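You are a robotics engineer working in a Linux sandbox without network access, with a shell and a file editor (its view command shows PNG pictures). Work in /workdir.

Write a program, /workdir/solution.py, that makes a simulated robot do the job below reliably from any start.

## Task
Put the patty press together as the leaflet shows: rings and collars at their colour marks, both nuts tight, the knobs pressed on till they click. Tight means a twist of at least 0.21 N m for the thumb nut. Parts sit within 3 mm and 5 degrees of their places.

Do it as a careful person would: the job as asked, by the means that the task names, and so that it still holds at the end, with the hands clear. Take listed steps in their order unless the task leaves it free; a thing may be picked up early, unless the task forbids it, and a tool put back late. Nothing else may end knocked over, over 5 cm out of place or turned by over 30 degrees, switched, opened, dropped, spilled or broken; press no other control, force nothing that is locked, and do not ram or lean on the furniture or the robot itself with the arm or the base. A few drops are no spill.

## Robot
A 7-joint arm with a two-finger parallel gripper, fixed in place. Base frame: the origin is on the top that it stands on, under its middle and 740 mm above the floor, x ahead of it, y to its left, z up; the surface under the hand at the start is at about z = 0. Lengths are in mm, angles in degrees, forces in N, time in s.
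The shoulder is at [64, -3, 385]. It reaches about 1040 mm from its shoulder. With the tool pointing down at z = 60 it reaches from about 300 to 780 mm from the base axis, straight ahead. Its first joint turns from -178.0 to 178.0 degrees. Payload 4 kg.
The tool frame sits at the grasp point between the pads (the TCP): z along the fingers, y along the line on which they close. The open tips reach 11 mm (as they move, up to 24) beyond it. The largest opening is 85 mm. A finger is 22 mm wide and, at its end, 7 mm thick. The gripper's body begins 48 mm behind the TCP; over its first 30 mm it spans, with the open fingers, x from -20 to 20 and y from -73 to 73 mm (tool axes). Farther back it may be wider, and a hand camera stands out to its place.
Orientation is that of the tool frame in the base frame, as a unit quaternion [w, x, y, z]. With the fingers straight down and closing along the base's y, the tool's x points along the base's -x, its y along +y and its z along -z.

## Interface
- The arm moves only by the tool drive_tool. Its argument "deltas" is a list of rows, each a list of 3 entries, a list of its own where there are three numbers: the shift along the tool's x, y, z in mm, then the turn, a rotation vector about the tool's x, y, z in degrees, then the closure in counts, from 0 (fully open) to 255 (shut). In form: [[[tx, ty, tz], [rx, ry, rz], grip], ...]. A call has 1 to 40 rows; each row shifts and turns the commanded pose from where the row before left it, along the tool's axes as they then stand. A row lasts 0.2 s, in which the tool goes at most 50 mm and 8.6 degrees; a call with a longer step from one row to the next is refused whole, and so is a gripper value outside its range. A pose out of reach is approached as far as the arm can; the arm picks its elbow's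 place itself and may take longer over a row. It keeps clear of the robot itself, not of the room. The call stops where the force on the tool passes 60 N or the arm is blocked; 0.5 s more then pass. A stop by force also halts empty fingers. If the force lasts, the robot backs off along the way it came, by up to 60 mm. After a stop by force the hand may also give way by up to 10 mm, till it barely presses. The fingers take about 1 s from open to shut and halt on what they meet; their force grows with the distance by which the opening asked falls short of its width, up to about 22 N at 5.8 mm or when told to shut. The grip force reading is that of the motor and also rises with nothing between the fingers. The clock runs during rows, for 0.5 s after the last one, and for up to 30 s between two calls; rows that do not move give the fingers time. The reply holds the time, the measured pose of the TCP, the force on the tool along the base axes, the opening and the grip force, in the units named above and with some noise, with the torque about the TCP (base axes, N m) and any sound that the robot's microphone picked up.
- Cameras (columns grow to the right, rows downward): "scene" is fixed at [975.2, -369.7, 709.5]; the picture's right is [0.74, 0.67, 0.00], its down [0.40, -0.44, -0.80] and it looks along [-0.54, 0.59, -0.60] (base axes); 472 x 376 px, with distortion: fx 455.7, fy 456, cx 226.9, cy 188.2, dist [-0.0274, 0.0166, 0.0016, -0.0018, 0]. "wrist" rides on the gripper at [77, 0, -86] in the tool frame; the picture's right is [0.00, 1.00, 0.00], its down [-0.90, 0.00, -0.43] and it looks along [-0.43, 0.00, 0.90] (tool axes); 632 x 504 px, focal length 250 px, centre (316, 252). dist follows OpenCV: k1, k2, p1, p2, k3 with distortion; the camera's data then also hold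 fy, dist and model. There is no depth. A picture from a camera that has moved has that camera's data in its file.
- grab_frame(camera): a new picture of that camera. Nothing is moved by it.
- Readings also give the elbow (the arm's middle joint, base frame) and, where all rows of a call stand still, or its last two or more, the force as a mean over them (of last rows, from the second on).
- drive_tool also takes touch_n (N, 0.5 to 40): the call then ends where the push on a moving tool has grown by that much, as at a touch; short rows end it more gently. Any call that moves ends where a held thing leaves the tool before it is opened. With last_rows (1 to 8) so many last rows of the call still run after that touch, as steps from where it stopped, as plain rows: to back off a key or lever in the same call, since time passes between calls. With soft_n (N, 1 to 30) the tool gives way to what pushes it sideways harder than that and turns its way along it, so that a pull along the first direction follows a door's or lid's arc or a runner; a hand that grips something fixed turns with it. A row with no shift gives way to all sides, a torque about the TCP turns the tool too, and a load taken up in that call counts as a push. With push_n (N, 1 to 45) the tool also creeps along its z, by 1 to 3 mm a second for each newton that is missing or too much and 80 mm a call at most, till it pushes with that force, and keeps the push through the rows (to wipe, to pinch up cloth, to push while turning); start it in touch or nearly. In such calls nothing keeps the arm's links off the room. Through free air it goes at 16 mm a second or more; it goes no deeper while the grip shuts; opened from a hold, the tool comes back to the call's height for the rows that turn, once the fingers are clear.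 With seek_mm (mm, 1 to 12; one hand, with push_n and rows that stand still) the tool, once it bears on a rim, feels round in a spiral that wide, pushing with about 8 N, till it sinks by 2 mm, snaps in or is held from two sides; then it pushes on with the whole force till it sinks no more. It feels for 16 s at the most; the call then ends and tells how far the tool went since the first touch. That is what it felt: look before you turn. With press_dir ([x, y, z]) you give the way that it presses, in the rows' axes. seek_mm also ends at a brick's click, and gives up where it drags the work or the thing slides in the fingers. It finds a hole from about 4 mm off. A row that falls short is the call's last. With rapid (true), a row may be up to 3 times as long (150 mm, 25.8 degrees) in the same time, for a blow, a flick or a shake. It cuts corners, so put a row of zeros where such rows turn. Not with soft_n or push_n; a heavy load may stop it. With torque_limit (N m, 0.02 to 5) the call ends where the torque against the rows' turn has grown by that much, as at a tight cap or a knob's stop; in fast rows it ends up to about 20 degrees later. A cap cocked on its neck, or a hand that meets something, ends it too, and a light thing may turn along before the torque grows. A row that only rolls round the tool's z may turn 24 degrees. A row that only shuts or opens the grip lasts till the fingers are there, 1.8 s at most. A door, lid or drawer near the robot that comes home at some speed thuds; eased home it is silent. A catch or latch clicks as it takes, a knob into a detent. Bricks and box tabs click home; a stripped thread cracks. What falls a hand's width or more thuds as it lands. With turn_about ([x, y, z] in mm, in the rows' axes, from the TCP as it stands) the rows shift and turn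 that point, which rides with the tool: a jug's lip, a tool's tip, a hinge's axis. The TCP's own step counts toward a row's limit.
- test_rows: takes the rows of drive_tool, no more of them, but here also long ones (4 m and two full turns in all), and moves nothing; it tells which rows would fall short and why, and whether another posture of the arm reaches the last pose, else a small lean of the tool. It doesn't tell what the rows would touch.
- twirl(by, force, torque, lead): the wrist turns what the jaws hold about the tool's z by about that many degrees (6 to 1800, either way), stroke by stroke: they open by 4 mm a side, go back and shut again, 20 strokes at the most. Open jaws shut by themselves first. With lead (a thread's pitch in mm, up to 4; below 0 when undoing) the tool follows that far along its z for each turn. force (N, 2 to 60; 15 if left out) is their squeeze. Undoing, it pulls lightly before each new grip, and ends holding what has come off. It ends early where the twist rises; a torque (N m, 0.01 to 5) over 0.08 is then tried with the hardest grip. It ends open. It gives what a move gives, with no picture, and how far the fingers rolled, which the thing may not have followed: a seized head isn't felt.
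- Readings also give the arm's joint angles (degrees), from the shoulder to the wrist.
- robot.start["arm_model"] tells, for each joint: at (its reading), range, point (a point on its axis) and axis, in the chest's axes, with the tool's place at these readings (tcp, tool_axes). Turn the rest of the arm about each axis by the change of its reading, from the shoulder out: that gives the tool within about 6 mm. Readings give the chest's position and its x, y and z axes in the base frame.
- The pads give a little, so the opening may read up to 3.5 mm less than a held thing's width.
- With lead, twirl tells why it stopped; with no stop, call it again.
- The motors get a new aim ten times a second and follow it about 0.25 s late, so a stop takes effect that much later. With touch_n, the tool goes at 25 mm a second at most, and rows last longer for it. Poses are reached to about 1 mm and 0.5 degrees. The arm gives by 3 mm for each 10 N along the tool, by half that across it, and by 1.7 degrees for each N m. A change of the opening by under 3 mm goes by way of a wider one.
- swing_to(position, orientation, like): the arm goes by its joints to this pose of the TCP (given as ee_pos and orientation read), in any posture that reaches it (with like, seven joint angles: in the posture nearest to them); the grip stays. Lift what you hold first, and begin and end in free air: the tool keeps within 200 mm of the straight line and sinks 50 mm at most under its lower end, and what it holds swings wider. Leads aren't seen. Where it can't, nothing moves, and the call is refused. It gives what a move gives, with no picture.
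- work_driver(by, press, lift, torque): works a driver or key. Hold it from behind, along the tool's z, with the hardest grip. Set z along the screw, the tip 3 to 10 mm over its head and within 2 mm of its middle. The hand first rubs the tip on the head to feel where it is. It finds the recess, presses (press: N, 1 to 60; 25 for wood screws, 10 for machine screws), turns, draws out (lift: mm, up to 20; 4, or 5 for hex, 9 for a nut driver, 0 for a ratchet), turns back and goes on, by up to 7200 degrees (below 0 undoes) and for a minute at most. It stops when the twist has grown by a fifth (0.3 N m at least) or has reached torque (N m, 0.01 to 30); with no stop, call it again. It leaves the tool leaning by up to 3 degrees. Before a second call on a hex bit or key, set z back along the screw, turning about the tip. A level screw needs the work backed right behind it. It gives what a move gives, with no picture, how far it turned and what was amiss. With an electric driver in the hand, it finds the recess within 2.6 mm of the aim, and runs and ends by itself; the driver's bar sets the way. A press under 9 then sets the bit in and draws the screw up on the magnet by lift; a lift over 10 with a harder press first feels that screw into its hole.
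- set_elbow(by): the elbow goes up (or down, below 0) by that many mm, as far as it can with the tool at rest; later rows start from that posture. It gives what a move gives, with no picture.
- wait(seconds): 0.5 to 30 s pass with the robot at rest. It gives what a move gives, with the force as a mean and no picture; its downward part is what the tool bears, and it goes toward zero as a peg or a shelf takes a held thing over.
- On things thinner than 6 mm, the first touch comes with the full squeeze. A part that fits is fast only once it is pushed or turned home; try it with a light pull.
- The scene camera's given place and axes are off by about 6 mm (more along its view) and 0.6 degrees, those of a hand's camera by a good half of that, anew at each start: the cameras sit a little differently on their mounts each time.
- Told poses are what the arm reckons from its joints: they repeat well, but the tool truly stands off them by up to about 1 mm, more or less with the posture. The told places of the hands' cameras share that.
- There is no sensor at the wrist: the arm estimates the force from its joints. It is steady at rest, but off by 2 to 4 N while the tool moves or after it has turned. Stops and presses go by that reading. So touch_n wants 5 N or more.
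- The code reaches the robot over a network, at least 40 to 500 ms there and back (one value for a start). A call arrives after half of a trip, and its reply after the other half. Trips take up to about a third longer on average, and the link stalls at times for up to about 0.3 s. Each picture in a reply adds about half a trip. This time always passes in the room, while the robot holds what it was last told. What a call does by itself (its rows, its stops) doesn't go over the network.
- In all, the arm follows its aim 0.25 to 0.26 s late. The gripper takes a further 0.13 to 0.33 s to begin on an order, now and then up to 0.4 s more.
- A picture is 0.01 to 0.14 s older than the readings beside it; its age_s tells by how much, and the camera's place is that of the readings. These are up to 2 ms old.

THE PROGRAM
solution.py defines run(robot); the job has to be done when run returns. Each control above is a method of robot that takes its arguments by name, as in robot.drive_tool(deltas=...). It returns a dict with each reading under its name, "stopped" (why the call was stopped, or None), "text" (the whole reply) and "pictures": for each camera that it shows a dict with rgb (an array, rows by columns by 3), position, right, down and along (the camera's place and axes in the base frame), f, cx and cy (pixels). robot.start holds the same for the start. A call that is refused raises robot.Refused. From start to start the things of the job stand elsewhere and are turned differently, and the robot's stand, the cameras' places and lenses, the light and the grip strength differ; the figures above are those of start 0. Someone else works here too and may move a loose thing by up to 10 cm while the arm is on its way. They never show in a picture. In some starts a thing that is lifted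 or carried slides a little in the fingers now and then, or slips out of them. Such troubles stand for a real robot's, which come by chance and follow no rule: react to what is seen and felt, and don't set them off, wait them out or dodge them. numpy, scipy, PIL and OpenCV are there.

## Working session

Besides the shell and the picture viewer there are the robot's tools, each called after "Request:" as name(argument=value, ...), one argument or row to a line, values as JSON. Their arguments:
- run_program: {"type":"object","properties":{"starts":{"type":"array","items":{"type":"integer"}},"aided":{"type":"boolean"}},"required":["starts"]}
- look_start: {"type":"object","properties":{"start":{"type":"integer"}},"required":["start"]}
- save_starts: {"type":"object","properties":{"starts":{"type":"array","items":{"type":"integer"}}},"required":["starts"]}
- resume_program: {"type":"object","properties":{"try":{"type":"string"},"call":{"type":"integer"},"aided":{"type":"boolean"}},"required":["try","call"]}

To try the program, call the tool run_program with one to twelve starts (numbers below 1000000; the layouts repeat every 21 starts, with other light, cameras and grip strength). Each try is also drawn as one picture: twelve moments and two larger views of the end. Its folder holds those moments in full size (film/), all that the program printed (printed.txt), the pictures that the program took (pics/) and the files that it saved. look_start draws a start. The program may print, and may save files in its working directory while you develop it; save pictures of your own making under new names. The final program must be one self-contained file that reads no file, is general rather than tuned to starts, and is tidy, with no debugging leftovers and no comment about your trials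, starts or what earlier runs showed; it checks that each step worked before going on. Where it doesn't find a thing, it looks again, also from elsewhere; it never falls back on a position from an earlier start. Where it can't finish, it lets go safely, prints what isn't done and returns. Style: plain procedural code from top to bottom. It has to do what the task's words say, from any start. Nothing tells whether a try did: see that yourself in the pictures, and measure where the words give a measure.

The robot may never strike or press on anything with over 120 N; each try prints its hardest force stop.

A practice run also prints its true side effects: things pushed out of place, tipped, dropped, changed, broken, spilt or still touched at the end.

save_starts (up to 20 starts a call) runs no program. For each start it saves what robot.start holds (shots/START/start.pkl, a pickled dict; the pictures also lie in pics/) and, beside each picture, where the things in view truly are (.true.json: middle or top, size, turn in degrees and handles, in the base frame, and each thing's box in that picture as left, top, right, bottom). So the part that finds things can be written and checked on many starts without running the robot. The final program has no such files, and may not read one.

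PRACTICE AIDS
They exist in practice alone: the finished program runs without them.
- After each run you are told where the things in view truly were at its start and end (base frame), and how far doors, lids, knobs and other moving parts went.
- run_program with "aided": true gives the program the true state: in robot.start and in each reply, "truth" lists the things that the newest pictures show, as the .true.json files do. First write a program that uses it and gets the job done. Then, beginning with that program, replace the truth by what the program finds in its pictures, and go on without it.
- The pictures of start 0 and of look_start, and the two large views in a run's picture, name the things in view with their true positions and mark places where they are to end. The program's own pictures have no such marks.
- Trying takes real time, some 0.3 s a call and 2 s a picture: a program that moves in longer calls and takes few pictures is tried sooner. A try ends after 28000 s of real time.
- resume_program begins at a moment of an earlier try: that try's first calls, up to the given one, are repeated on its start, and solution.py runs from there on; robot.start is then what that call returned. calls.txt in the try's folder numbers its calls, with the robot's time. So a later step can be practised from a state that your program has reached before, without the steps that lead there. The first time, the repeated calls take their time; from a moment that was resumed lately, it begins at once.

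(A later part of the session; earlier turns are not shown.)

View /workdir/pics/a.png

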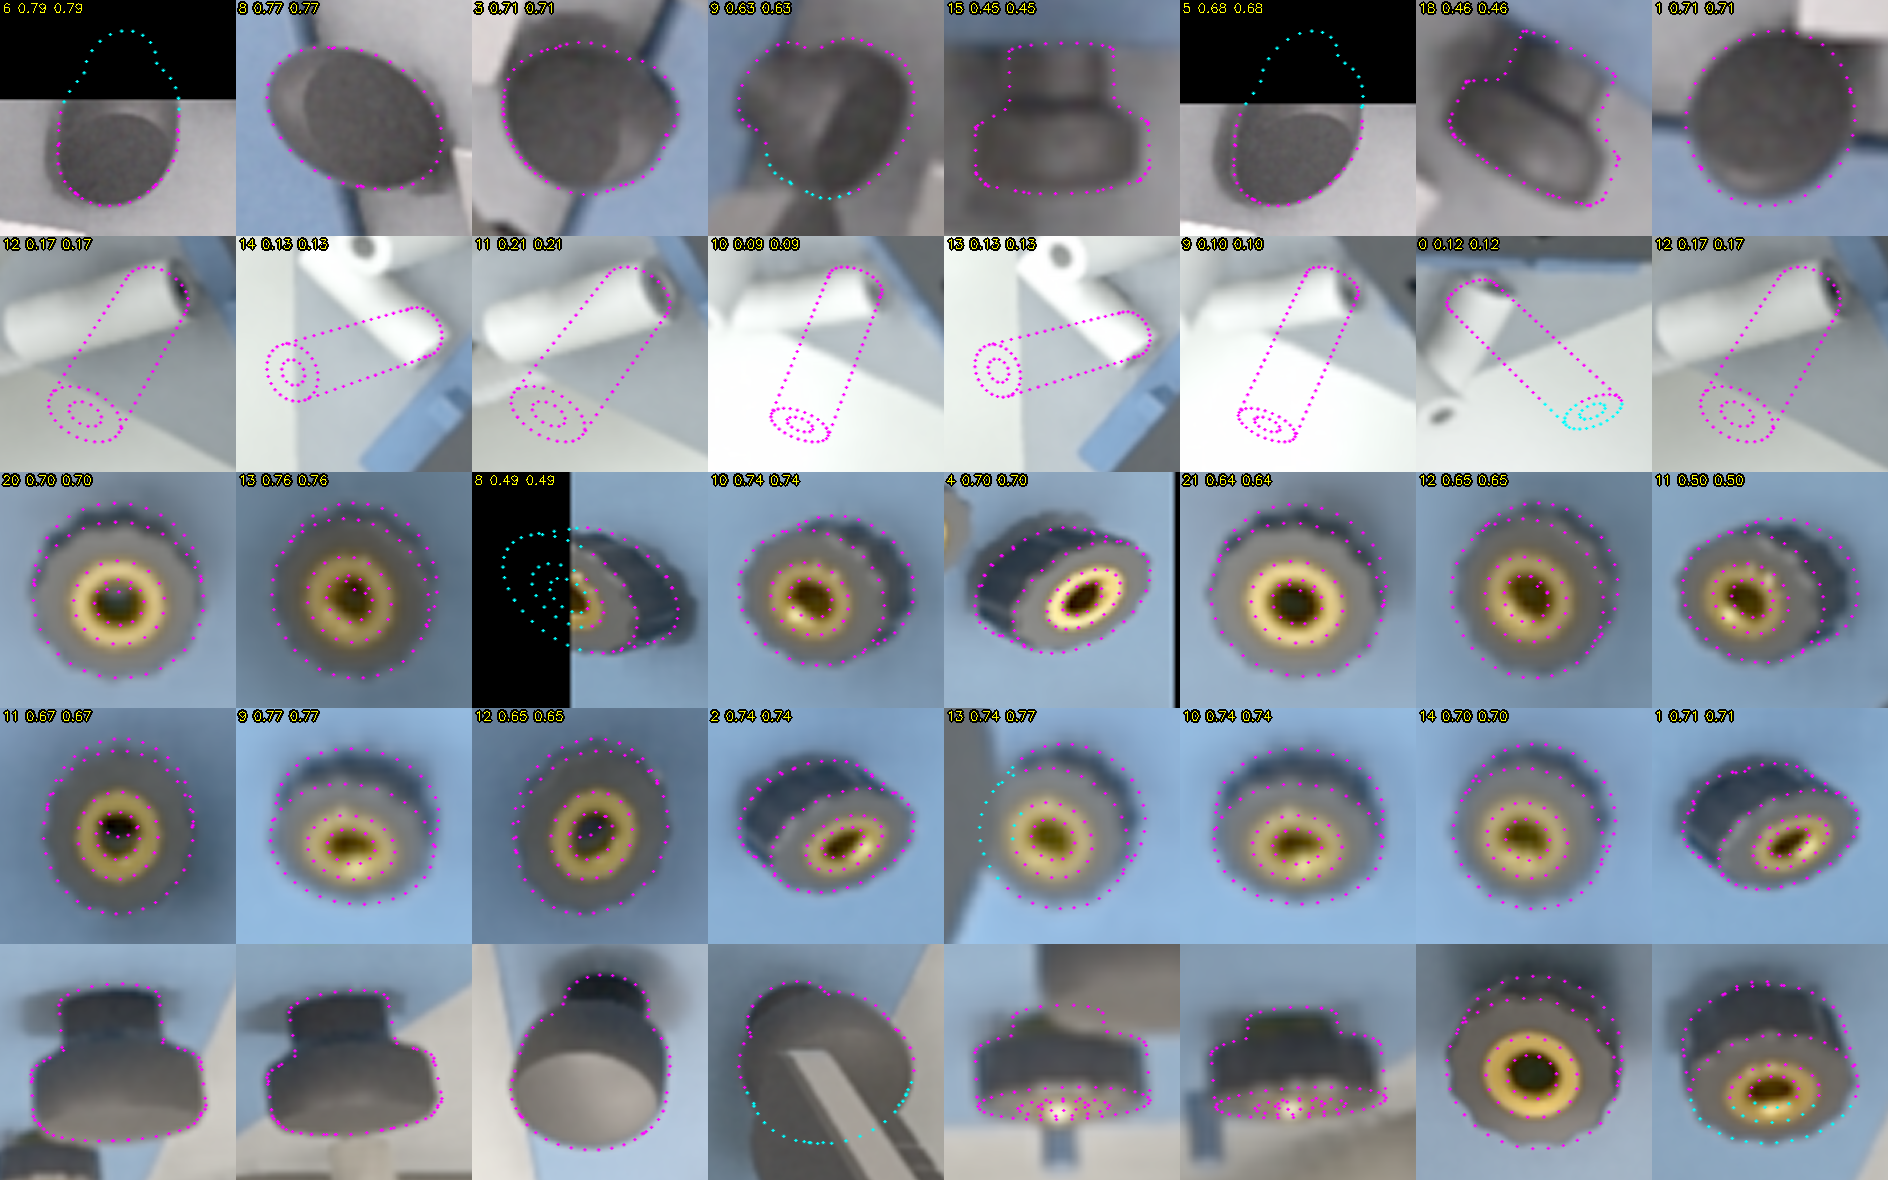

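```bash
cd /workdir && ls -la . src dev runs | head -120
```

```text
.:
total 92
drwxr-xr-x  8 agent agent  4096 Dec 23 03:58 .
drwxr-xr-x 22 root  root   4096 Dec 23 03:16 ..
drwxr-xr-x  2 agent agent  4096 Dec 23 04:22 dev
drwxr-xr-x  2 agent agent  4096 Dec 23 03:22 pics
drwxr-xr-x 24 agent agent  4096 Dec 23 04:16 runs
drwxr-xr-x 26 agent agent  4096 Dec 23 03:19 shots
-rw-r--r--  1 agent agent 57132 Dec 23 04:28 solution.py
drwxr-xr-x  2 agent agent  4096 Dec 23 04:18 src
drwxr-xr-x  3 agent agent  4096 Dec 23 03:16 start0

dev:
total 132
drwxr-xr-x 2 agent agent  4096 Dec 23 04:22 .
drwxr-xr-x 8 agent agent  4096 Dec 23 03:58 ..
-rw-r--r-- 1 agent agent  1958 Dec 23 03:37 arm0.py
-rw-r--r-- 1 agent agent  4480 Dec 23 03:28 ba.py
-rw-r--r-- 1 agent agent  6362 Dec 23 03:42 base.py
-rw-r--r-- 1 agent agent   177 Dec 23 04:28 collect.py
-rw-r--r-- 1 agent agent  2231 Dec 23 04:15 debug.py
-rw-r--r-- 1 agent agent   825 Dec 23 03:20 e1.py
-rw-r--r-- 1 agent agent   427 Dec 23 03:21 e2.py
-rw-r--r-- 1 agent agent  1205 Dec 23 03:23 e3.py
-rw-r--r-- 1 agent agent  2006 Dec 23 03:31 e4.py
-rw-r--r-- 1 agent agent   904 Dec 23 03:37 e5.py
-rw-r--r-- 1 agent agent   998 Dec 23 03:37 e5h.py
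-rw-r--r-- 1 agent agent  1583 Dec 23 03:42 e6.py
-rw-r--r-- 1 agent agent  1121 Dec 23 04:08 e7.py
-rw-r--r-- 1 agent agent  3358 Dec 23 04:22 lib.py
-rw-r--r-- 1 agent agent   584 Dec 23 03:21 sheet.py
-rw-r--r-- 1 agent agent  1215 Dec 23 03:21 t1.py
-rw-r--r-- 1 agent agent  1941 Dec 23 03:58 t2.py
-rw-r--r-- 1 agent agent   465 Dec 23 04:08 t3.py
-rw-r--r-- 1 agent agent   963 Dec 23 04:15 t4.py
-rw-r--r-- 1 agent agent   792 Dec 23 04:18 t5.py
-rw-r--r-- 1 agent agent  1188 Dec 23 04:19 t6.py
-rw-r--r-- 1 agent agent   861 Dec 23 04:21 t7.py
-rw-r--r-- 1 agent agent   993 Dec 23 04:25 t8.py
-rw-r--r-- 1 agent agent 17240 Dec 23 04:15 truth.json
-rw-r--r-- 1 agent agent   997 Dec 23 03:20 util.py

runs:
total 96
drwxr-xr-x 24 agent agent 4096 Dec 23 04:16 .
drwxr-xr-x  8 agent agent 4096 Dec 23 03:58 ..
drwxr-xr-x  3 agent agent 4096 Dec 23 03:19 002_start1
drwxr-xr-x  4 agent agent 4096 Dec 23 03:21 004_start0
drwxr-xr-x  4 agent agent 4096 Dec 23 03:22 005_start0
drwxr-xr-x  4 agent agent 4096 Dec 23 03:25 006_start0
drwxr-xr-x  4 agent agent 4096 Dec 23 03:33 007_start0
drwxr-xr-x  4 agent agent 4096 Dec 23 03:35 008_start0
drwxr-xr-x  4 agent agent 4096 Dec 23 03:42 009_start0
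drwxr-xr-x  4 agent agent 4096 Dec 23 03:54 010_start0
drwxr-xr-x  4 agent agent 4096 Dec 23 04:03 011_start0
drwxr-xr-x  4 agent agent 4096 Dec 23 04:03 011_start1
drwxr-xr-x  4 agent agent 4096 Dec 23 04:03 011_start2
drwxr-xr-x  4 agent agent 4096 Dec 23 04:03 011_start3
drwxr-xr-x  4 agent agent 4096 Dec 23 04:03 011_start4
drwxr-xr-x  4 agent agent 4096 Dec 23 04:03 011_start5
drwxr-xr-x  4 agent agent 4096 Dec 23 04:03 011_start6
drwxr-xr-x  4 agent agent 4096 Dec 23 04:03 011_start7
drwxr-xr-x  4 agent agent 4096 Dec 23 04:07 012_start0
drwxr-xr-x  4 agent agent 4096 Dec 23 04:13 013_start0
drwxr-xr-x  4 agent agent 4096 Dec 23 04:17 014_start12
drwxr-xr-x  4 agent agent 4096 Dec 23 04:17 014_start18
drwxr-xr-x  4 agent agent 4096 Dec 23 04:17 014_start19
drwxr-xr-x  4 agent agent 4096 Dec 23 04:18 014_start22

src:
total 80
drwxr-xr-x 2 agent agent  4096 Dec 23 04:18 .
drwxr-xr-x 8 agent agent  4096 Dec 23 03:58 ..
-rw-r--r-- 1 agent agent 14160 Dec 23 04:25 1_head.py
-rw-r--r-- 1 agent agent 10582 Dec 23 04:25 2_vision.py
-rw-r--r-- 1 agent agent  5977 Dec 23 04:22 3_room.py
-rw-r--r-- 1 agent agent  5315 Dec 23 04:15 4_moving.py
-rw-r--r-- 1 agent agent  5624 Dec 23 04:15 5_finding.py
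-rw-r--r-- 1 agent agent 12641 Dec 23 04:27 6_parts.py
-rw-r--r-- 1 agent agent   425 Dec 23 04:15 9_run.py
```

```bash
cd /workdir && cat src/1_head.py
```

```text
"""Puts the patty press together in the leaflet's order.

Every part is found by fitting its outline to pictures of the wrist camera.
Lengths are in mm and angles in degrees. A pose is a pair: a place and a 3 x 3
matrix of axes. A part's place is the middle of its foot; its z axis points up
when it stands as it does in the press.
"""
from functools import lru_cache
from itertools import permutations, product
from types import SimpleNamespace

import cv2
import numpy as np
from scipy.spatial import ConvexHull, cKDTree
from scipy.spatial.transform import Rotation

UP = np.array([0.0, 0.0, 1.0])
LEVEL = np.eye(3)

# Round parts: outer wall as (radius, height) from the foot up, radius of the
# bore, circles that show as edges, and circles that show only on the outline.
SHAPES = {
    "disc": dict(wall=[(23, 0), (23, 10), (22.3, 11)], bore=0,
                 rims=[(23, 0.3), (23, 10.2), (4, 0)], soft=[]),
    "ring": dict(wall=[(27.9, 0), (27.9, 32)], bore=23.9,
                 rims=[(27.8, 0.2), (27.8, 31.8), (23.9, 0.2), (23.9, 31.8)], soft=[]),
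    "plunger": dict(wall=[(23, 0), (23, 10), (5, 10), (5, 81), (3.2, 84)], bore=0,
                    rims=[(22.9, 0.3), (22.9, 9.8), (5, 10), (3.2, 84)], soft=[(5, 81)]),
    "sleeve": dict(wall=[(10, 0), (10, 58)], bore=4.5,
                   rims=[(10, 0), (10, 58), (4.5, 0.3), (4.5, 57.7)], soft=[]),
    "collar": dict(wall=[(11, 0), (11, 14)], bore=5.6,
                   rims=[(10.9, 0.2), (10.9, 13.8), (5.6, 0.3), (5.6, 13.7)], soft=[]),
    "nut": dict(wall=[(7.7, 0), (7.7, 6), (14.5, 6), (14.5, 15.3), (7.7, 16)], bore=4.2,
                rims=[(14.4, 15.4), (7.7, 16), (4.2, 15.7), (7.7, 0), (4.2, 0.3)], soft=[(14.5, 6)]),
    "knob": dict(wall=[(9.2, 0), (9.2, 10), (15.2, 13.5), (15.2, 21.5), (13.6, 23.5), (7, 25), (0.1, 25.3)], bore=0,
                 rims=[(5, 0), (13.6, 23.5)], soft=[(9.2, 0), (15.2, 13.5), (15.2, 21.5), (7, 25)]),
}
BRIDGE_SIZE = (135, 16, 10)
BRIDGE_HOLES = [(-120, 5), (-68, 6), (0, 6), (68, 6), (120, 5)]
BASE_SIZE = (134, 54.1, 14)
STATIONS = (-68, 0, 68)
POSTS = (-120, 120)
POST_TOP = 97
MARK_Y, MARK_SIZE = -44.2, (22.85, 6.5)
MARK_COLOURS = ("red", "yellow", "green")
BOARD_TOP = 8
LYING_TILT = dict(disc=90, ring=90, plunger=103, sleeve=90, collar=90, nut=90, knob=66)
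SYMMETRIC = ("ring", "sleeve", "collar", "bridge")

# A plunger differs from a disc by its stem alone, a nut from a knob by its brass core.
LOOKALIKES = dict(disc="plunger", knob="nut")

# Kind, colour and number of the parts, in the order in which they are best told apart.
PARTS = ([("bridge", "black", 1)] + [("ring", colour, 1) for colour in MARK_COLOURS]
         + [("plunger", "pale", 3), ("disc", "pale", 3), ("sleeve", "pale", 2), ("nut", "black", 2), ("knob", "black", 3)]
         + [("collar", colour, 1) for colour in MARK_COLOURS])

state = SimpleNamespace()


# ---------------------------------------------------------------- geometry

def unit(v):
    return v / (np.linalg.norm(v, axis=-1, keepdims=True) + 1e-12)


def length(v):
    return np.linalg.norm(v, axis=-1)


def dot(a, b):
    return (a * b).sum(-1)


def turn(vector):
    """The matrix of a rotation vector given in degrees."""
    return cv2.Rodrigues(np.radians(np.asarray(vector, float)))[0]


def turn_vector(axes):
    return np.degrees(Rotation.from_matrix(axes).as_rotvec())


def angle_about(a, b, axis):
    return np.degrees(np.arctan2(dot(np.cross(a, b), axis), dot(a, b)))


def angle_between(a, b):
    return np.degrees(np.arccos(np.clip(dot(a, b), -1, 1)))


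def heading_of(v):
    return np.degrees(np.arctan2(v[..., 1], v[..., 0]))


def turn_onto(a, b):
    """The least rotation that takes direction a to direction b."""
    return turn(unit(np.cross(a, b + [1e-7, 2e-7, 0])) * angle_between(a, b))


def to_world(pose, points):
    return np.asarray(points) @ pose[1].T + pose[0]


def to_local(pose, points):
    return (np.asarray(points) - pose[0]) @ pose[1]


def compose(outer, inner):
    return to_world(outer, inner[0]), outer[1] @ inner[1]


def invert(pose):
    return -pose[0] @ pose[1], pose[1].T


def grid(*ranges):
    return np.stack(np.meshgrid(*ranges, indexing="ij"), -1).reshape(-1, len(ranges)).astype(float)


def box_points(low, high, spacing):
    """Points all over the surface of a box."""
    points = grid(*[np.linspace(a, b, int((b - a) / spacing) + 2) for a, b in zip(low, high)])
    return points[(np.isclose(points, low) | np.isclose(points, high)).any(1)]


def circle(radius, height, spacing, x=0.0):
    """Rows of point and tangent round a level circle."""
    a = np.linspace(0, 2 * np.pi, max(12, int(2 * np.pi * radius / spacing)), endpoint=False)
    return np.c_[x + radius * np.cos(a), radius * np.sin(a), height + 0 * a, -np.sin(a), np.cos(a), 0 * a]


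def segment(a, b, spacing):
    """Rows of point and tangent along a straight edge, short of its ends."""
    a, b = np.array(a, float), np.array(b, float)
    count = max(1, round(length(b - a) / spacing))
    return np.c_[a + (np.arange(count)[:, None] + 0.5) / count * (b - a), np.tile(unit(b - a), (count, 1))]


# ---------------------------------------------------------------- shapes of the parts

def height_of(kind):
    return BRIDGE_SIZE[2] if kind == "bridge" else BASE_SIZE[2] if kind == "base" else SHAPES[kind]["wall"][-1][1]


def radius_of(kind):
    return BRIDGE_SIZE[1] if kind == "bridge" else max(r for r, _ in SHAPES[kind]["wall"])


def middle_of(kind, pose):
    return to_world(pose, UP * height_of(kind) / 2)


@lru_cache(None)
def surface(kind, spacing=4.0):
    """Points all over a part, in its own axes."""
    if kind in SHAPES:
        shape = SHAPES[kind]
        path = [(shape["bore"], 0)] + shape["wall"] + [(shape["bore"], height_of(kind))]
        rows = np.vstack([segment((*a, 0), (*b, 0), spacing) for a, b in zip(path, path[1:])])
        return np.vstack([circle(r, h, spacing)[:, :3] for r, h in rows[:, :2]])
    x, y, z = BRIDGE_SIZE if kind == "bridge" else BASE_SIZE
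    boxes = [((-x, -y, 0), (x, y, z))]
    if kind == "base":
        boxes += [((p - 4, -4, z), (p + 4, 4, POST_TOP)) for p in POSTS]
        boxes += [((p - 3, -3, z), (p + 3, 3, z + 7)) for p in STATIONS]
    return np.vstack([box_points(low, high, spacing) for low, high in boxes])


def runs_through(kind, points, rays):
    """Whether the rays from these points pass through a round part."""
    shape = SHAPES[kind]
    radii, heights = np.array(shape["wall"], float).T
    probe = points[:, None] + rays[:, None] * np.geomspace(1, 85, 36)[:, None]
    r, h = np.hypot(probe[..., 0], probe[..., 1]), probe[..., 2]
    solid = (r < np.interp(h, heights, radii) - 0.25) & (r >= shape["bore"] * 1.04)
    return (solid & (h > 0.35) & (h < heights[-1] - 0.35)).any(1)


@lru_cache(None)
def round_model(kind, elevation, distance):
    """Edges and surface points of a round part that show to an eye in its x-z plane."""
    shape = SHAPES[kind]
    eye = distance * np.array([np.cos(np.radians(elevation)), 0, np.sin(np.radians(elevation))])
    spacing = 1.8 + radius_of(kind) / 16
    edges = [circle(r, h, spacing) for r, h in shape["rims"]]
    outline = [circle(r, h, spacing) for r, h in shape["soft"]]
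    for (r0, h0), (r1, h1) in zip(shape["wall"], shape["wall"][1:]):
        if h1 - h0 > 1:
            c = (r0 + (r1 - r0) / (h1 - h0) * (eye[2] - h0)) / max(eye[0], 1e-3)
            for s in (np.sqrt(1 - c * c), -np.sqrt(1 - c * c)) if abs(c) < 1 else ():
                edges.append(segment((r0 * c, r0 * s, h0), (r1 * c, r1 * s, h1), spacing * distance / eye[0]))
    edges += [rows[~runs_through(kind, rows[:, :3], unit(rows[:, :3] - eye))] for rows in outline]
    edges = np.vstack(edges)
    skin = surface(kind, 2 * spacing)
    skin = skin[~runs_through(kind, skin, unit(eye - skin)) & runs_through(kind, skin, unit(skin - eye))]
    return edges[~runs_through(kind, edges[:, :3], unit(eye - edges[:, :3]))], skin[::1 + len(skin) // 40]


def bridge_model(eye):
    x, y, top = BRIDGE_SIZE
    near, far = (top, 0) if eye[2] > top / 2 else (0, top)
    edges = [circle(r, near, 2.5, at) for at, r in BRIDGE_HOLES]
    for s in (-1, 1):
        edges += [segment((-x, s * y, z), (x, s * y, z), 7) for z in (near, far) if z == near or s * eye[1] > y]
        edges += [segment((s * x, -y, z), (s * x, y, z), 3) for z in (near, far) if z == near or s * eye[0] > x]
    return np.vstack(edges), grid(np.linspace(-130, 130, 14), (-10, 10), [near])


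def base_model(eye):
    x, y, top = BASE_SIZE
    a, b = MARK_SIZE
    edges = []
    for s in (-1, 1):
        edges += [segment((4 - x, s * y, top), (x - 4, s * y, top), 7),
                  segment((s * x, 4 - y, top), (s * x, y - 4, top), 5)]
        for at in STATIONS:
            edges += [segment((at - a + 4, MARK_Y + s * b, top), (at + a - 4, MARK_Y + s * b, top), 3),
                      segment((at + s * a, MARK_Y - 3, top), (at + s * a, MARK_Y + 3, top), 1)]
        for at in POSTS:
            foot = np.array([at, 0, 0]) + 3.9 * s * unit(np.cross(UP, eye - [at, 0, 0]))
            edges.append(segment(foot + 20 * UP, foot + 92 * UP, 6))
    return np.vstack(edges), grid(STATIONS, [MARK_Y], [top])


def model(kind, pose, eye):
    """Edge points, their tangents and surface points of a part as an eye sees them."""
    eye = to_local(pose, eye)
    if kind in SHAPES:
        elevation = 2 * round(np.degrees(np.arctan2(eye[2], np.hypot(eye[0], eye[1]))) / 2)
        edges, skin = round_model(kind, elevation, 1.4 ** round(np.log(length(eye)) / np.log(1.4)))
        pose = pose[0], pose[1] @ turn(UP * heading_of(eye))
    else:
        edges, skin = bridge_model(eye) if kind == "bridge" else base_model(eye)
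    return to_world(pose, edges[:, :3]), edges[:, 3:] @ pose[1].T, to_world(pose, skin)


# ---------------------------------------------------------------- shape of the robot

STAND = np.array([[-100.0, -140.0, 68.0], [120.0, 220.0, 102.0]])
POLE, POLE_RADIUS = np.array([-55.0, 160.0]), 28
SHOULDER = np.array([60.0, 0.0, 384.8])
UPPER_ARM, FOREARM, HAND = 420.8, 314.4, 309.5
CAMERA_MOUNT = np.array([76.6, 0.0, -86.6]), Rotation.from_euler("xz", [-25.47, 90], degrees=True).as_matrix()

# The first joint ends short of the pole, so that the arm never has to pass it.
JOINT_RANGE = np.array([[-150, 0, -175, 8, -175, -117, -175], [112, 126, 175, 149, 175, 117, 175]])
SWIVELS, WRIST_SIDES = grid(np.arange(-100, 101, 10), (1, -1)).T


def tip_depth(opening):
    """How far the finger tips reach beyond the TCP."""
    return np.sqrt(57.15 ** 2 - (opening / 2 - 5.5) ** 2) - 32.55


def hand_boxes(opening):
    """The hand as boxes in the tool's axes; the first seven are fingers and palm."""
    gap, tip = opening / 2, tip_depth(opening)
    boxes = []
    for x, thick, back, front in ((11, 7.5, 12, 0), (11, 15, 40, 12), (18, 32, 66, 40)):
        boxes += [((-x, gap, tip - back), (x, gap + thick, tip - front)),
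                  ((-x, -gap - thick, tip - back), (x, -gap, tip - front))]
    span = 62 + opening / 7
    return np.array(boxes + [((-20, -span, -100), (20, span, -48)), ((-46, -46, -300), (46, 46, -78)),
                             ((40, -19, -118), (97, 19, -76)), ((35, -50, -170), (78, 50, -130)),
                             ((-63, -22, -138), (-35, 22, -82))], float)


@lru_cache(None)
def hand_points(opening, spacing):
    """Points all over the hand, closest together at the finger tips."""
    return np.vstack([box_points(low, high, spacing * (1 + max(0, -high[2]) / 20)) for low, high in hand_boxes(opening)])


def carried(poses, points):
    """Where points that ride with the tool are at each of many poses."""
    return points @ np.swapaxes(poses[1], -1, -2) + poses[0][..., None, :]


def pointing_down(heading):
    """The axes of a tool that points down, with its camera looking along the heading."""
    return turn(UP * heading) * [-1, 1, -1]


def pole_gap(elbow, wrist):
    along = np.linspace(0, 1, 10)[:, None]
    elbow, wrist = elbow[..., None, :2], wrist[..., None, :2]
    links = np.concatenate([elbow + (SHOULDER[:2] - elbow) * along, elbow + (wrist - elbow) * along], -2)
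    return length(links - POLE).min(-1)


def arm_at(joints):
    """The elbow, the wrist and the tool's pose for rows of joint angles."""
    upper = Rotation.from_euler("ZY", joints[:, :2], degrees=True)
    fore = upper * Rotation.from_euler("ZY", joints[:, 2:4] * [-1, 1], degrees=True)
    hand = fore * Rotation.from_euler("ZYZ", joints[:, 4:] * [-1, 1, -1], degrees=True)
    elbow = SHOULDER + upper.apply(UP * UPPER_ARM)
    wrist = elbow + fore.apply(UP * FOREARM)
    return elbow, wrist, (wrist + hand.apply(UP * HAND), hand.as_matrix() * [-1, -1, 1])


def postures(poses):
    """The joint angles of every posture that reaches each pose, and how strained it is."""
    z, y = poses[1][..., None, :, 2], poses[1][..., None, :, 1]
    wrist = poses[0][..., None, :] - HAND * z - SHOULDER
    reach, out = length(wrist)[..., None], unit(wrist)
    along = (reach ** 2 + UPPER_ARM ** 2 - FOREARM ** 2) / (2 * reach)
    above, swivel = unit(UP - out * out[..., 2:]), np.radians(SWIVELS)[:, None]
    aside = np.cos(swivel) * above + np.sin(swivel) * np.cross(out, above)
    elbow = along * out + np.sqrt(np.maximum(UPPER_ARM ** 2 - along ** 2, 1)) * aside
    upper, fore = unit(elbow), unit(wrist - elbow)
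    lift, bend = unit(np.cross(UP, upper)), np.cross(aside, out)
    nod = unit(np.cross(fore, z) + 1e-6 * bend) * WRIST_SIDES[:, None]
    joints = np.stack([heading_of(upper), angle_between(UP, upper), -angle_about(lift, bend, upper),
                       angle_about(upper, fore, bend), -angle_about(bend, nod, fore),
                       angle_about(fore, z, nod), -angle_about(nod, -y, z)], -1)
    room = np.minimum(joints - JOINT_RANGE[0], JOINT_RANGE[1] - joints)
    gap = pole_gap(elbow + SHOULDER, wrist + SHOULDER)
    strain = ((SWIVELS / 30) ** 2 + (joints[..., 4] / 110) ** 2 + np.maximum(125 - gap, 0) ** 2 / 200
              + (np.maximum([25, 12, 25, 25, 25, 25, 25] - room, 0) ** 2).sum(-1) / 200)
    return joints, np.where((room.min(-1) > 5) & (gap > 96), strain, np.inf)
```

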